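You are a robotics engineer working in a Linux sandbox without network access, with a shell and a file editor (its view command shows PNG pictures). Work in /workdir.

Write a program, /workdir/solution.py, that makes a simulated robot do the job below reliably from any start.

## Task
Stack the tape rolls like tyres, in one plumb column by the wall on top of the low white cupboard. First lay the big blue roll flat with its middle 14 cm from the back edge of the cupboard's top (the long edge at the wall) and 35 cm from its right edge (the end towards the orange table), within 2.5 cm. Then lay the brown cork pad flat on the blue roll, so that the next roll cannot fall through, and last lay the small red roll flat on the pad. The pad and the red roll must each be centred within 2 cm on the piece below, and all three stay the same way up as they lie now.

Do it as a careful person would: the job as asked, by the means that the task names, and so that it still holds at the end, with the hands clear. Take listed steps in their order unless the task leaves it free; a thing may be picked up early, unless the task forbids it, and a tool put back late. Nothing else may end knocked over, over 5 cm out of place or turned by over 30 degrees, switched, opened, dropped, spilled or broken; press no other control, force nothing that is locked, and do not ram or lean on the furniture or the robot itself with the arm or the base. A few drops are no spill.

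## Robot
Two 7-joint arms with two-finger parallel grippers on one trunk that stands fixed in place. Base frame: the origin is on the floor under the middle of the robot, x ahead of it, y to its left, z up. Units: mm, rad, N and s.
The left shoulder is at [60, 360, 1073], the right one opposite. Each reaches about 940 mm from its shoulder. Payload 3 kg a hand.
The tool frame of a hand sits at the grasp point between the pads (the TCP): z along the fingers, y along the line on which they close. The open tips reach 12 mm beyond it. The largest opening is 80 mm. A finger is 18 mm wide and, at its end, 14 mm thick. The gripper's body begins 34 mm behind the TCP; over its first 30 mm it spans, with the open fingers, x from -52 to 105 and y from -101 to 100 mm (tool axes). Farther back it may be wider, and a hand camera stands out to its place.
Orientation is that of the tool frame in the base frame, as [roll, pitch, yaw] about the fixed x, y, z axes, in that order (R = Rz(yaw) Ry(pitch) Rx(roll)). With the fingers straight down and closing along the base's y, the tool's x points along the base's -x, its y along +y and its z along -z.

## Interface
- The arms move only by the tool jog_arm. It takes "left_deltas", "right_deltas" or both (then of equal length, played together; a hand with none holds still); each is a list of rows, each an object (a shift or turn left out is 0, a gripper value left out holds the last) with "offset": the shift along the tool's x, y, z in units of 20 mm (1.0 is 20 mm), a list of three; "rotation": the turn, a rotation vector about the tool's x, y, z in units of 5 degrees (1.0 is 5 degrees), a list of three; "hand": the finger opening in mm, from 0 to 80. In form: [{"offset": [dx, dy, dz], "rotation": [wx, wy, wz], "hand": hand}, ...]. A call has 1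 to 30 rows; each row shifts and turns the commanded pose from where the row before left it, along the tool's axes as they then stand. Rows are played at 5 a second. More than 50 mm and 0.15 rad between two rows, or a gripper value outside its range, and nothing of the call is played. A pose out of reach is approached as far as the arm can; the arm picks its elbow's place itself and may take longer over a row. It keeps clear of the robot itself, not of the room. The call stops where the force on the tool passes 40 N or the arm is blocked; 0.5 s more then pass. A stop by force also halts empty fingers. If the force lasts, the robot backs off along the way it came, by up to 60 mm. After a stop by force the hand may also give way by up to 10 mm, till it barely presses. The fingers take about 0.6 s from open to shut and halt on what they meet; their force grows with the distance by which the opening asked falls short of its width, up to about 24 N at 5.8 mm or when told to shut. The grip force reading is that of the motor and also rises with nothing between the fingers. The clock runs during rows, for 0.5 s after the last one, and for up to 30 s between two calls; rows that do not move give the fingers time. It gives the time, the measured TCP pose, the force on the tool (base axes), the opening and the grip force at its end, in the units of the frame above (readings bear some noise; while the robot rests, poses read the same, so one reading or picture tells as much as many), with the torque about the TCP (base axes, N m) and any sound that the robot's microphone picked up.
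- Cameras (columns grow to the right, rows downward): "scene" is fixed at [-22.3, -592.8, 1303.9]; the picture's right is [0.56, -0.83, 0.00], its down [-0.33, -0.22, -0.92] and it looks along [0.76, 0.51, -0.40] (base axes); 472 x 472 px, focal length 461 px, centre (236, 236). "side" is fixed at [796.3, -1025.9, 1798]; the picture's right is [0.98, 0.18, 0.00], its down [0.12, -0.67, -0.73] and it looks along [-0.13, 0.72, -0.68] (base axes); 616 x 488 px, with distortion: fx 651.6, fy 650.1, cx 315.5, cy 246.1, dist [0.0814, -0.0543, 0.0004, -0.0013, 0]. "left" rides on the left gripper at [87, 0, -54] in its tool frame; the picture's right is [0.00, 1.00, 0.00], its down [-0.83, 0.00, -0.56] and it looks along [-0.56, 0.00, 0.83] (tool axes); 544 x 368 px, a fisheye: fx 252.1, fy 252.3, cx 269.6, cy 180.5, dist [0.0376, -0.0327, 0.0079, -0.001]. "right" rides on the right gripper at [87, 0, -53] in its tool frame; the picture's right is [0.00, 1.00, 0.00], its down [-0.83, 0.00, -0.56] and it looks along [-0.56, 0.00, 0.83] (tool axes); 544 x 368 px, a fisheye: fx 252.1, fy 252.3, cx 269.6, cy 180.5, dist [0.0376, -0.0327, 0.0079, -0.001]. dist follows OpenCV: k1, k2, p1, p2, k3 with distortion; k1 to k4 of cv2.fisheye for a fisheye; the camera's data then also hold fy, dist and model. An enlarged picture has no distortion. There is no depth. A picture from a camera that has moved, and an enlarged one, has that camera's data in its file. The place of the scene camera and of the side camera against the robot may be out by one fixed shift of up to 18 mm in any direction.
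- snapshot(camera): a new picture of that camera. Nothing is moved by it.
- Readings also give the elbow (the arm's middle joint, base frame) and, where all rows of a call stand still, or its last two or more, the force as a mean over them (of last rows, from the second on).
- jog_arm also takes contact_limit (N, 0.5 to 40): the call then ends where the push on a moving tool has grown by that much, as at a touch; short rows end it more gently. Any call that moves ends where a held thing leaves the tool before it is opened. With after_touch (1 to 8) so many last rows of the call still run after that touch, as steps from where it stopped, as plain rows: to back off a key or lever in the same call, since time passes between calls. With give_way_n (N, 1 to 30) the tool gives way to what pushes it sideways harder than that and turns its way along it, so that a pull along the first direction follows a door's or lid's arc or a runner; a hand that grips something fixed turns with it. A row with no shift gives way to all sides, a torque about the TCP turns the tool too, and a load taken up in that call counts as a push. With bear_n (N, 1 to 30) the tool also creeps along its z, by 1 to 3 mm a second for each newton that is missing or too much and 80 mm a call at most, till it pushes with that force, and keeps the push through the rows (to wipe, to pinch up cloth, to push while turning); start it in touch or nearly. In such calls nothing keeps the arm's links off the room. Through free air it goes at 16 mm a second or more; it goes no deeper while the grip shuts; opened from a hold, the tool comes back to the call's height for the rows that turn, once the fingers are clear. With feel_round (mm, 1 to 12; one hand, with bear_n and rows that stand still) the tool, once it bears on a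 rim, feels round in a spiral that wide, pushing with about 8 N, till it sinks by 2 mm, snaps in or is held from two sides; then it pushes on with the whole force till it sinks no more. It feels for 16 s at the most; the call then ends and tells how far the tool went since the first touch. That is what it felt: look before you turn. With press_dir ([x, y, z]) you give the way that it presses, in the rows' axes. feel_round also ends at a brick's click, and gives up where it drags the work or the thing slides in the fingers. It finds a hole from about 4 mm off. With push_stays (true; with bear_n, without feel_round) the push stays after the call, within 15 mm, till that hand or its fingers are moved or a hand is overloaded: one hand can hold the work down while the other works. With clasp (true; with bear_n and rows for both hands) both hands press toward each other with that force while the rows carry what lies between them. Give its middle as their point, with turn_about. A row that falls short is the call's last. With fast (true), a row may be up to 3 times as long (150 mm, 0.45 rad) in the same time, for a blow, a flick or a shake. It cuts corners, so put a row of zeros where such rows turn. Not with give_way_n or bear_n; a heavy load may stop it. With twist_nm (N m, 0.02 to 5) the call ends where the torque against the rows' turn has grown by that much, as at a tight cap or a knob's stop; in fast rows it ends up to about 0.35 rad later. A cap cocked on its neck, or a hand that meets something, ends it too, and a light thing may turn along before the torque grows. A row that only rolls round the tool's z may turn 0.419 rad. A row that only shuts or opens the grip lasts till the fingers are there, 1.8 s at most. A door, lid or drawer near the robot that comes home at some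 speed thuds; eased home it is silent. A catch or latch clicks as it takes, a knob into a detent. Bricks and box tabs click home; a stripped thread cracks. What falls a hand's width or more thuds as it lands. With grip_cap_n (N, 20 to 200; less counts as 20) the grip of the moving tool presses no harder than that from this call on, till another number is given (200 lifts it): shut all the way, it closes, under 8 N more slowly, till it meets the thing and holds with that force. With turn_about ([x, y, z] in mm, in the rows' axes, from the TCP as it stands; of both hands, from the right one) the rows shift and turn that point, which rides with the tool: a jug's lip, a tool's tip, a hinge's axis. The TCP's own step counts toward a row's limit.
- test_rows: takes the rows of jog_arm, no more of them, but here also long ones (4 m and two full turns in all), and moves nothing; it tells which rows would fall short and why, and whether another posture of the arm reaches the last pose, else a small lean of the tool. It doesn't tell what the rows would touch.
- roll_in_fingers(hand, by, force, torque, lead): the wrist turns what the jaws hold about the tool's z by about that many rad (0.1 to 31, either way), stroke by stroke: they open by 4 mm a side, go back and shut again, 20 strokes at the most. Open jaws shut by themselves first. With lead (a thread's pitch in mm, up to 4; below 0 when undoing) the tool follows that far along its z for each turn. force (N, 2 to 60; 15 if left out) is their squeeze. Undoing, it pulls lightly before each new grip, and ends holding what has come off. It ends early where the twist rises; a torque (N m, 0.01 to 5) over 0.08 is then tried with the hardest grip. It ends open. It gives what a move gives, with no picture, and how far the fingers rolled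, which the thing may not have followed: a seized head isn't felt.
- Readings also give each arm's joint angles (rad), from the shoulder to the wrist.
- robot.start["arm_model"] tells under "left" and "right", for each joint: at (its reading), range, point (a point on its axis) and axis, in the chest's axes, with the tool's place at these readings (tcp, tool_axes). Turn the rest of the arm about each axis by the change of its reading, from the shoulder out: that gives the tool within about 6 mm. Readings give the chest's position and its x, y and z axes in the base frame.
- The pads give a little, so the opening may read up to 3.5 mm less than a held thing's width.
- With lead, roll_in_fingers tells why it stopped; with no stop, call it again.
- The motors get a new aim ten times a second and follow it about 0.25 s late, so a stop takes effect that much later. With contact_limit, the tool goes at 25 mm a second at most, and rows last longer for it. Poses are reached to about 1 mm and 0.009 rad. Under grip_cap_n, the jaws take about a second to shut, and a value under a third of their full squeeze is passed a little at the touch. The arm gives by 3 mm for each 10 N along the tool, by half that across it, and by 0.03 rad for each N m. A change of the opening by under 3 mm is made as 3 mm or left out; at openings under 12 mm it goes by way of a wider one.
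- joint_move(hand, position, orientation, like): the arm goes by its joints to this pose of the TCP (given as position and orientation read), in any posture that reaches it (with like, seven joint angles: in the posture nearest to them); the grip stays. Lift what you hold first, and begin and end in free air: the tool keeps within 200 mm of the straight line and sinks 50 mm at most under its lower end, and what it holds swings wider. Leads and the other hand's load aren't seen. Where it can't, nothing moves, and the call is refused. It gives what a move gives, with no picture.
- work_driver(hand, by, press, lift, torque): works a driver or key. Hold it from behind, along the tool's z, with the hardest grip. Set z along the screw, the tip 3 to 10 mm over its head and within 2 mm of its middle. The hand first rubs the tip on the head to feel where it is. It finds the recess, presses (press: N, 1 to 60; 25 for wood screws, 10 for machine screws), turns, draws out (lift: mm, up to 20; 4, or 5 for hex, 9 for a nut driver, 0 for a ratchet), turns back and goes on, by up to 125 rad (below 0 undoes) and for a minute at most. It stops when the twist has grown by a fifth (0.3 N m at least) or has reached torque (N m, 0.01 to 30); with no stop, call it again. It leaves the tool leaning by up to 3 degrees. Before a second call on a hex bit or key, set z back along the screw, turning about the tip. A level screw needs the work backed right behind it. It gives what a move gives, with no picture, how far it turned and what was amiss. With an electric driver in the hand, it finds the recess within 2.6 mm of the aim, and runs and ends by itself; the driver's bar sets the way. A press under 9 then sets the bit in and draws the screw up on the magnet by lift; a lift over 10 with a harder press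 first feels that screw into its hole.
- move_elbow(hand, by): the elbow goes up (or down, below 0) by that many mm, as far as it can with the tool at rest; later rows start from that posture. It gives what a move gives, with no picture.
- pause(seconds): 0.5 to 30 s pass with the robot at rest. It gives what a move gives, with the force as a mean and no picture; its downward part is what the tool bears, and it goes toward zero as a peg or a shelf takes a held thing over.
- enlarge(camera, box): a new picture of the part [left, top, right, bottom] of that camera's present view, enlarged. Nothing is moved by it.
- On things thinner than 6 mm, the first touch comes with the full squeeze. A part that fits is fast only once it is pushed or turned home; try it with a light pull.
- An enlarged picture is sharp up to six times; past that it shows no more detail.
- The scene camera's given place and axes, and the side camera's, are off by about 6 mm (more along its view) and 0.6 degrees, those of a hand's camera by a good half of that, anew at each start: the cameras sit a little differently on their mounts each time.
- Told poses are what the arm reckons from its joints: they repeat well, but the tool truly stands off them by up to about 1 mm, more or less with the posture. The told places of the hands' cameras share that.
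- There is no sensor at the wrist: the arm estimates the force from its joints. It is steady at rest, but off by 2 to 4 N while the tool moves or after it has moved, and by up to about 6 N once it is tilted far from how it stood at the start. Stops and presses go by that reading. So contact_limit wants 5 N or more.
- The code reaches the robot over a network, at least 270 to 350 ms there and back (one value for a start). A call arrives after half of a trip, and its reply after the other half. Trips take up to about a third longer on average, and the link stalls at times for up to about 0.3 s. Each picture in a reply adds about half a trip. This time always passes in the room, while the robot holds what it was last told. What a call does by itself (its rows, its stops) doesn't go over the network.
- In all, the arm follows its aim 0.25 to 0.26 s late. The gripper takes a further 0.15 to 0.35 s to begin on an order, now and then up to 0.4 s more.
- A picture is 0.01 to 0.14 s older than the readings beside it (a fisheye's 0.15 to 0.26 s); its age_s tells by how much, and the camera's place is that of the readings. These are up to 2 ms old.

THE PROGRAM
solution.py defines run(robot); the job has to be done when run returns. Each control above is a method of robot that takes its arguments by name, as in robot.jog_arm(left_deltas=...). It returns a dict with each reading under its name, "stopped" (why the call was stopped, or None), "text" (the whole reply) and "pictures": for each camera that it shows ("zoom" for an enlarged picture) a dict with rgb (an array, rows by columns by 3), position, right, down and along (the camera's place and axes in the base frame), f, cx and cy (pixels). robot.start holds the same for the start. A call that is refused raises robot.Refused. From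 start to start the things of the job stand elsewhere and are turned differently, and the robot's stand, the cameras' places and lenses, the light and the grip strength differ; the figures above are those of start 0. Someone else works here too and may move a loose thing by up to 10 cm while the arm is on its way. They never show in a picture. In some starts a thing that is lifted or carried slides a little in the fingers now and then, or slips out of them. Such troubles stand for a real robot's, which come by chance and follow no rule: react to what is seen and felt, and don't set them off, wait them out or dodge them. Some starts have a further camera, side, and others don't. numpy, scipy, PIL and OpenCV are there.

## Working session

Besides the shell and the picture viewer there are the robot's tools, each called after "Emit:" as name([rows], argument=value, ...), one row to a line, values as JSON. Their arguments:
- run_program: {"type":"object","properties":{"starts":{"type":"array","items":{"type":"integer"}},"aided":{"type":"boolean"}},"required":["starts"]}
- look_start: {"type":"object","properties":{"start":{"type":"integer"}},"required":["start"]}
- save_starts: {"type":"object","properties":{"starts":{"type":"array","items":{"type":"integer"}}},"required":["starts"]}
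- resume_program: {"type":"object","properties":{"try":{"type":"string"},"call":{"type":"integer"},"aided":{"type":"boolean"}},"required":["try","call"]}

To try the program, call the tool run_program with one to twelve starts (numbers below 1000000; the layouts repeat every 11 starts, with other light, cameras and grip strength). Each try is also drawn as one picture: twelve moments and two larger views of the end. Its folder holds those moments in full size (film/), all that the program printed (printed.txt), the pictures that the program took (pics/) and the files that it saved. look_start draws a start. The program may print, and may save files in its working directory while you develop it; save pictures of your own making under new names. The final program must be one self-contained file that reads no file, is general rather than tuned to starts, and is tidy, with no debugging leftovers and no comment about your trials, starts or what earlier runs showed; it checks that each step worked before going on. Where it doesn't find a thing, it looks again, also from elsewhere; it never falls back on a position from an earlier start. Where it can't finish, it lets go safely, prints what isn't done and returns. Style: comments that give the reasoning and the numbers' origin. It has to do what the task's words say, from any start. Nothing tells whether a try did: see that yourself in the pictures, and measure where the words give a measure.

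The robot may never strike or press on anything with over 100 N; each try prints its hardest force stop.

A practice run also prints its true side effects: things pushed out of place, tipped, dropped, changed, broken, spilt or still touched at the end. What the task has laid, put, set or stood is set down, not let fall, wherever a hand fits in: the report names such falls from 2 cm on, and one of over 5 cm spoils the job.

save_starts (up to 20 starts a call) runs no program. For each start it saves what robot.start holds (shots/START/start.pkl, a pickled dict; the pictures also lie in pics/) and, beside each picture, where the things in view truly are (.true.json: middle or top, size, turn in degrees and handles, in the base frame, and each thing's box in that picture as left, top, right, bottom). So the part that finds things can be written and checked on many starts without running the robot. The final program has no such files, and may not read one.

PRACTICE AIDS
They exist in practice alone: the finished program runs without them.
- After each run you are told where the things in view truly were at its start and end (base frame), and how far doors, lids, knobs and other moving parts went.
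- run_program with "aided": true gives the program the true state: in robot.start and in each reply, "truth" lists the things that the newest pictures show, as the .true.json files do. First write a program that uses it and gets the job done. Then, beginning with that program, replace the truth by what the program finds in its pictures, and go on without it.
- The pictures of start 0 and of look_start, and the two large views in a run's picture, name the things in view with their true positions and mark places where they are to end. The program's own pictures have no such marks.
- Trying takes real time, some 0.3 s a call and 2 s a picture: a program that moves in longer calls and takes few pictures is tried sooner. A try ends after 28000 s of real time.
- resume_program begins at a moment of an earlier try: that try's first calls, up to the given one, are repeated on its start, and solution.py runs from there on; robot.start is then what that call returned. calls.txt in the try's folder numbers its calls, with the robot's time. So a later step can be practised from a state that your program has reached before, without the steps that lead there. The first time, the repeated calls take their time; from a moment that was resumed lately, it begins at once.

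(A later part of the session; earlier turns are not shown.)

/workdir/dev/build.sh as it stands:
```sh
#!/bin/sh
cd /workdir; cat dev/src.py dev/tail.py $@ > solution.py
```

Emit:
run_program(starts=[55,57,59,62,64,74], aided=true)

```text
start 55: the program ran to its end; ended at 31 s after 18 calls; force stops 0; side effects: none; picture: runs/020_start55/film.png
truly, at the start (base frame, mm): masking tape middle [651.0, -256.0, 812.0], turned 92.0 degrees; cupboard top top [748.0, -60.0, 800.0], turned -90.0 degrees; cork pad middle [679.0, -129.0, 809.0], turned 161.0 degrees; insulating tape middle [634.0, 15.0, 809.0], turned -59.0 degrees; square plywood template middle [675.0, 164.0, 802.0], turned -97.0 degrees; rubber stamp middle [848.0, -380.0, 839.0], turned -90.0 degrees; top left parts cabinet drawer middle [851.0, -645.0, 1008.0], slid to 0.0 (shut 0.0, open 125.0); second left parts cabinet drawer middle [851.0, -645.0, 935.0], slid to 0.0 (shut 0.0, open 125.0)
truly, at the end (base frame, mm): masking tape middle [651.0, -256.0, 812.0], turned 92.0 degrees; cupboard top top [748.0, -60.0, 800.0], turned -90.0 degrees; cork pad middle [679.0, -129.0, 809.0], turned 161.0 degrees; insulating tape middle [634.0, 15.0, 809.0], turned -59.0 degrees; square plywood template middle [675.0, 164.0, 802.0], turned -97.0 degrees
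truly, parts that move: top left parts cabinet drawer slides from 0 (shut) to 125 (open) mm: 0 at the start, 0 to 0 on the way, 0 at the end; second left parts cabinet drawer slides from 0 (shut) to 125 (open) mm: 0 at the start, 0 to 0 on the way, 0 at the end
mode {'white': 285, 'gain': np.float32(1.9213483)}
ERR [ 4.  -0.1 -2.5] [ 950.  -460.1  797.5] h0 t0 402.0 804.0 ['snapshot', 'snapshot']
Done: the blue roll, the cork pad and the red roll stand in one column.
steps: []

start 57: the program ran to its end; ended at 31 s after 18 calls; force stops 0; side effects: none; picture: runs/020_start57/film.png
truly, at the start (base frame, mm): masking tape middle [516.0, -364.0, 812.0], turned 176.0 degrees; cupboard top top [648.0, -60.0, 800.0], turned -90.0 degrees; cork pad middle [582.0, -68.0, 809.0], turned 178.0 degrees; insulating tape middle [664.0, -261.0, 809.0], turned -3.0 degrees; square plywood template middle [575.0, 96.0, 802.0], turned -97.0 degrees; rubber stamp middle [748.0, -380.0, 839.0], turned -90.0 degrees; chequered paper square middle [355.0, -695.0, 760.0], its own corners [[264.0, -616.0, 761.0], [276.0, -786.0, 760.0], [446.0, -774.0, 760.0], [434.0, -604.0, 760.0]], 100% lying open
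truly, at the end (base frame, mm): masking tape middle [516.0, -364.0, 812.0], turned 176.0 degrees; cupboard top top [648.0, -60.0, 800.0], turned -90.0 degrees; cork pad middle [582.0, -68.0, 809.0], turned 178.0 degrees; insulating tape middle [664.0, -261.0, 809.0], turned -3.0 degrees; square plywood template middle [575.0, 96.0, 802.0], turned -97.0 degrees
truly, parts that move: top left parts cabinet drawer slides from 0 (shut) to 125 (open) mm: 0 at the start, 0 to 0 on the way, 0 at the end; second left parts cabinet drawer slides from 0 (shut) to 125 (open) mm: 0 at the start, 0 to 0 on the way, 0 at the end
mode {'white': 285, 'gain': np.float32(2.215026)}
ERR [ 4.4 -5.1 -0.3] [ 850.4 -465.1  799.7] h0 t0 400.0 800.0 ['snapshot', 'snapshot']
Done: the blue roll, the cork pad and the red roll stand in one column.
steps: []

start 59: the program ran to its end; ended at 35 s after 18 calls; force stops 0; side effects: none; picture: runs/020_start59/film.png
truly, at the start (base frame, mm): masking tape middle [375.0, -392.0, 812.0], turned -4.0 degrees; cupboard top top [448.0, -110.0, 800.0], turned -90.0 degrees; cork pad middle [389.0, -257.0, 809.0], turned -76.0 degrees; insulating tape middle [362.0, -94.0, 809.0], turned -54.0 degrees; top left parts cabinet drawer middle [551.0, -694.0, 1008.0], slid to 0.0 (shut 0.0, open 125.0); second left parts cabinet drawer middle [551.0, -694.0, 935.0], slid to 0.0 (shut 0.0, open 125.0); top second parts cabinet drawer middle [551.0, -792.0, 1008.0], slid to 0.0 (shut 0.0, open 125.0); third left parts cabinet drawer middle [551.0, -694.0, 862.0], slid to 0.0 (shut 0.0, open 125.0); second second parts cabinet drawer middle [551.0, -792.0, 935.0], slid to 0.0 (shut 0.0, open 125.0); square plywood template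 middle [375.0, 72.0, 802.0], turned -97.0 degrees; rubber stamp middle [548.0, -430.0, 839.0], turned -90.0 degrees; top third parts cabinet drawer middle [551.0, -889.0, 1008.0], slid to 0.0 (shut 0.0, open 125.0); third second parts cabinet drawer middle [551.0, -792.0, 862.0], slid to 0.0 (shut 0.0, open 125.0); bottom left parts cabinet drawer middle [551.0, -694.0, 789.0], slid to 0.0 (shut 0.0, open 125.0); blue paper square middle [360.0, -740.0, 760.0], its own corners [[283.0, -648.0, 760.0], [268.0, -817.0, 761.0], [437.0, -832.0, 761.0], [452.0, -663.0, 760.0]], 100% lying open; second third parts cabinet drawer middle [551.0, -889.0, 935.0], slid to 0.0 (shut 0.0, open 125.0)
truly, at the end (base frame, mm): masking tape middle [375.0, -392.0, 812.0], turned -4.0 degrees; cupboard top top [448.0, -110.0, 800.0], turned -90.0 degrees; cork pad middle [389.0, -257.0, 809.0], turned -76.0 degrees; insulating tape middle [362.0, -94.0, 809.0], turned -54.0 degrees; square plywood template middle [375.0, 72.0, 802.0], turned -97.0 degrees
truly, parts that move: top left parts cabinet drawer slides from 0 (shut) to 125 (open) mm: 0 at the start, 0 to 0 on the way, 0 at the end; second left parts cabinet drawer slides from 0 (shut) to 125 (open) mm: 0 at the start, 0 to 0 on the way, 0 at the end; top second parts cabinet drawer slides from 0 (shut) to 125 (open) mm: 0 at the start, 0 to 0 on the way, 0 at the end; third left parts cabinet drawer slides from 0 (shut) to 125 (open) mm: 0 at the start, 0 to 0 on the way, 0 at the end; second second parts cabinet drawer slides from 0 (shut) to 125 (open) mm: 0 at the start, 0 to 0 on the way, 0 at the end; top third parts cabinet drawer slides from 0 (shut) to 125 (open) mm: 0 at the start, 0 to 0 on the way, 0 at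 the end; third second parts cabinet drawer slides from 0 (shut) to 125 (open) mm: 0 at the start, 0 to 0 on the way, 0 at the end; bottom left parts cabinet drawer slides from 0 (shut) to 125 (open) mm: 0 at the start, 0 to 0 on the way, 0 at the end
mode {'white': 285, 'gain': np.float32(1.3235295)}
ERR [-1.8 -0.7 -0.5] [ 644.2 -510.7  799.5] h0 t0 396.0 800.0 ['snapshot', 'snapshot']
Done: the blue roll, the cork pad and the red roll stand in one column.
steps: []

start 62: the program ran to its end; ended at 31 s after 18 calls; force stops 0; side effects: none; picture: runs/020_start62/film.png
truly, at the start (base frame, mm): masking tape middle [477.0, -228.0, 812.0], turned -8.0 degrees; cupboard top top [448.0, -110.0, 800.0], turned -90.0 degrees; cork pad middle [370.0, -54.0, 809.0], turned 92.0 degrees; insulating tape middle [357.0, 44.0, 809.0], turned -21.0 degrees; rubber stamp middle [548.0, -430.0, 839.0], turned -90.0 degrees; square plywood template middle [342.0, 185.0, 802.0], turned -97.0 degrees; top left parts cabinet drawer middle [551.0, -695.0, 1008.0], slid to 0.0 (shut 0.0, open 125.0); second left parts cabinet drawer middle [551.0, -695.0, 935.0], slid to 0.0 (shut 0.0, open 125.0); third left parts cabinet drawer middle [551.0, -695.0, 862.0], slid to 0.0 (shut 0.0, open 125.0)
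truly, at the end (base frame, mm): masking tape middle [477.0, -228.0, 812.0], turned -8.0 degrees; cupboard top top [448.0, -110.0, 800.0], turned -90.0 degrees; cork pad middle [370.0, -54.0, 809.0], turned 92.0 degrees; insulating tape middle [357.0, 44.0, 809.0], turned -21.0 degrees; square plywood template middle [342.0, 185.0, 802.0], turned -97.0 degrees
truly, parts that move: top left parts cabinet drawer slides from 0 (shut) to 125 (open) mm: 0 at the start, 0 to 0 on the way, 0 at the end; second left parts cabinet drawer slides from 0 (shut) to 125 (open) mm: 0 at the start, 0 to 0 on the way, 0 at the end; third left parts cabinet drawer slides from 0 (shut) to 125 (open) mm: 0 at the start, 0 to 0 on the way, 0 at the end; top second parts cabinet drawer slides from 0 (shut) to 125 (open) mm: 0 at the start, 0 to 0 on the way, 0 at the end; second second parts cabinet drawer slides from 0 (shut) to 125 (open) mm: 0 at the start, 0 to 0 on the way, 0 at the end; top third parts cabinet drawer slides from 0 (shut) to 125 (open) mm: 0 at the start, 0 to 0 on the way, 0 at the end
mode {'white': 285, 'gain': np.float32(1.6254753)}
ERR [-3.3 -1.5 -0.8] [ 645.1 -510.5  799.2] h0 t0 396.0 800.0 ['snapshot', 'snapshot']
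Done: the blue roll, the cork pad and the red roll stand in one column.
steps: []

start 64: the program ran to its end; ended at 32 s after 18 calls; force stops 0; side effects: none; picture: runs/020_start64/film.png
truly, at the start (base frame, mm): masking tape middle [483.0, -464.0, 812.0], turned 89.0 degrees; cupboard top top [498.0, -110.0, 800.0], turned -90.0 degrees; cork pad middle [422.0, -317.0, 809.0], turned -108.0 degrees; insulating tape middle [408.0, -114.0, 809.0], turned -170.0 degrees; rubber stamp middle [598.0, -430.0, 839.0], turned -90.0 degrees; square plywood template middle [425.0, 23.0, 802.0], turned -97.0 degrees; top left parts cabinet drawer middle [601.0, -694.0, 1008.0], slid to 0.0 (shut 0.0, open 125.0); second left parts cabinet drawer middle [601.0, -694.0, 935.0], slid to 0.0 (shut 0.0, open 125.0); third left parts cabinet drawer middle [601.0, -694.0, 862.0], slid to 0.0 (shut 0.0, open 125.0); blue paper square middle [410.0, -740.0, 760.0], its own corners [[333.0, -648.0, 760.0], [318.0, -817.0, 761.0], [487.0, -832.0, 761.0], [502.0, -663.0, 760.0]], 100% lying open; bottom left parts cabinet drawer middle [601.0, -694.0, 789.0], slid to 0.0 (shut 0.0, open 125.0); top second parts cabinet drawer middle [601.0, -792.0, 1008.0], slid to 0.0 (shut 0.0, open 125.0); second second parts cabinet drawer middle [601.0, -792.0, 935.0], slid to 0.0 (shut 0.0, open 125.0); third second parts cabinet drawer middle [601.0, -792.0, 862.0], slid to 0.0 (shut 0.0, open 125.0); chequered paper square middle [205.0, -745.0, 760.0], its own corners [[114.0, -666.0, 761.0], [126.0, -836.0, 760.0], [296.0, -824.0, 760.0], [284.0, -654.0, 760.0]], 100% lying open
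truly, at the end (base frame, mm): masking tape middle [483.0, -464.0, 812.0], turned 89.0 degrees; cupboard top top [498.0, -110.0, 800.0], turned -90.0 degrees; cork pad middle [422.0, -317.0, 809.0], turned -108.0 degrees; insulating tape middle [408.0, -114.0, 809.0], turned -170.0 degrees; square plywood template middle [425.0, 23.0, 802.0], turned -97.0 degrees
truly, parts that move: top left parts cabinet drawer slides from 0 (shut) to 125 (open) mm: 0 at the start, 0 to 0 on the way, 0 at the end; second left parts cabinet drawer slides from 0 (shut) to 125 (open) mm: 0 at the start, 0 to 0 on the way, 0 at the end; third left parts cabinet drawer slides from 0 (shut) to 125 (open) mm: 0 at the start, 0 to 0 on the way, 0 at the end; bottom left parts cabinet drawer slides from 0 (shut) to 125 (open) mm: 0 at the start, 0 to 0 on the way, 0 at the end; top second parts cabinet drawer slides from 0 (shut) to 125 (open) mm: 0 at the start, 0 to 0 on the way, 0 at the end; second second parts cabinet drawer slides from 0 (shut) to 125 (open) mm: 0 at the start, 0 to 0 on the way, 0 at the end; third second parts cabinet drawer slides from 0 (shut) to 125 (open) mm: 0 at the start, 0 to 0 on the way, 0 at the end
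mode {'white': 285, 'gain': np.float32(1.7307692)}
ERR [ 3.3 -7.   0.2] [ 694.4 -518.9  800.2] h-1 t0 398.0 804.0 ['snapshot', 'snapshot']
Done: the blue roll, the cork pad and the red roll stand in one column.
steps: []

start 74: the program ran to its end; ended at 32 s after 18 calls; force stops 0; side effects: none; picture: runs/020_start74/film.png
truly, at the start (base frame, mm): masking tape middle [346.0, -351.0, 812.0], turned -88.0 degrees; cupboard top top [448.0, -60.0, 800.0], turned -90.0 degrees; cork pad middle [519.0, -239.0, 809.0], turned -76.0 degrees; insulating tape middle [328.0, -148.0, 809.0], turned -131.0 degrees; square plywood template middle [375.0, 130.0, 802.0], turned -97.0 degrees; top left parts cabinet drawer middle [551.0, -644.0, 1008.0], slid to 0.0 (shut 0.0, open 125.0); rubber stamp middle [548.0, -380.0, 839.0], turned -90.0 degrees; second left parts cabinet drawer middle [551.0, -644.0, 935.0], slid to 0.0 (shut 0.0, open 125.0); third left parts cabinet drawer middle [551.0, -644.0, 862.0], slid to 0.0 (shut 0.0, open 125.0); top second parts cabinet drawer middle [551.0, -741.0, 1008.0], slid to 0.0 (shut 0.0, open 125.0); second second parts cabinet drawer middle [551.0, -741.0, 935.0], slid to 0.0 (shut 0.0, open 125.0); blue paper square middle [360.0, -690.0, 760.0], its own corners [[283.0, -598.0, 760.0], [268.0, -767.0, 761.0], [437.0, -782.0, 761.0], [452.0, -613.0, 760.0]], 100% lying open; bottom left parts cabinet drawer middle [551.0, -644.0, 789.0], slid to 0.0 (shut 0.0, open 125.0)
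truly, at the end (base frame, mm): masking tape middle [346.0, -351.0, 812.0], turned -88.0 degrees; cupboard top top [448.0, -60.0, 800.0], turned -90.0 degrees; cork pad middle [519.0, -239.0, 809.0], turned -76.0 degrees; insulating tape middle [328.0, -148.0, 809.0], turned -131.0 degrees; square plywood template middle [375.0, 130.0, 802.0], turned -97.0 degrees
truly, parts that move: top left parts cabinet drawer slides from 0 (shut) to 125 (open) mm: 0 at the start, 0 to 0 on the way, 0 at the end; second left parts cabinet drawer slides from 0 (shut) to 125 (open) mm: 0 at the start, 0 to 0 on the way, 0 at the end; third left parts cabinet drawer slides from 0 (shut) to 125 (open) mm: 0 at the start, 0 to 0 on the way, 0 at the end; top second parts cabinet drawer slides from 0 (shut) to 125 (open) mm: 0 at the start, 0 to 0 on the way, 0 at the end; second second parts cabinet drawer slides from 0 (shut) to 125 (open) mm: 0 at the start, 0 to 0 on the way, 0 at the end; bottom left parts cabinet drawer slides from 0 (shut) to 125 (open) mm: 0 at the start, 0 to 0 on the way, 0 at the end; top third parts cabinet drawer slides from 0 (shut) to 125 (open) mm: 0 at the start, 0 to 0 on the way, 0 at the end
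mode {'white': 285, 'gain': np.float32(1.1191099)}
ERR [ 4.4  5.8 -0.8] [ 660.1 -450.2  799.2] h2 t0 428.0 798.0 ['snapshot', 'snapshot']
Done: the blue roll, the cork pad and the red roll stand in one column.
steps: []
```

```bash
cd /workdir; sh dev/build.sh; cp dev/src.py dev/src_v3.py; cat > dev/check.py <<'E'
"""Reads run_program's 'truly' lines from stdin-less run folders and measures the result."""
import sys, glob, os
print(os.listdir(sys.argv[1]))
E
python3 dev/check.py runs/020_start74; cat dev/brief.py
```

```text
['film', 'calls.txt', 'solution.py', 'trace.txt', 'printed.txt', 'pics', 'log.pkl', 'film.png']
"""brief.py rundir: the trace without routine rows; truth only where it changes"""
import sys,re
for run in sys.argv[1:]:
    print('#####',run); last={}; pend=''
    for l in open(run+'/trace.txt'):
        l=l.rstrip()
        if 'snapshot' in l:
            parts=l.split('|')[1:]
            for p in parts:
                k=p.split()[0]; last[k]=p.strip()
            continue
        if re.match(r'\s+\d+ (jog_arm|joint_move|pause)',l):
            if 'STOP' in l and ('changed by' not in l): print('   ',l.strip()[:150])
            elif 'STOP' in l and '-v' in sys.argv: print('   ',l.strip()[:60])
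            continue
        if any(k in l for k in ('bystanders','route','see_held','centre')) and 'False' not in l: continue
        if l.startswith('  sight'):
            k={'blue':'mask','cork':'cork','red':'insu'}[l.split(']')[1].split()[0]]
            t=last.get(k,'')
            if 'True' in l and re.search(r' t[0-3]$',l) and t.endswith(' t0'): continue
            l+='   TRUE '+t
        print(re.sub(r' \[0\.\ds\]','',l)[:170])
```

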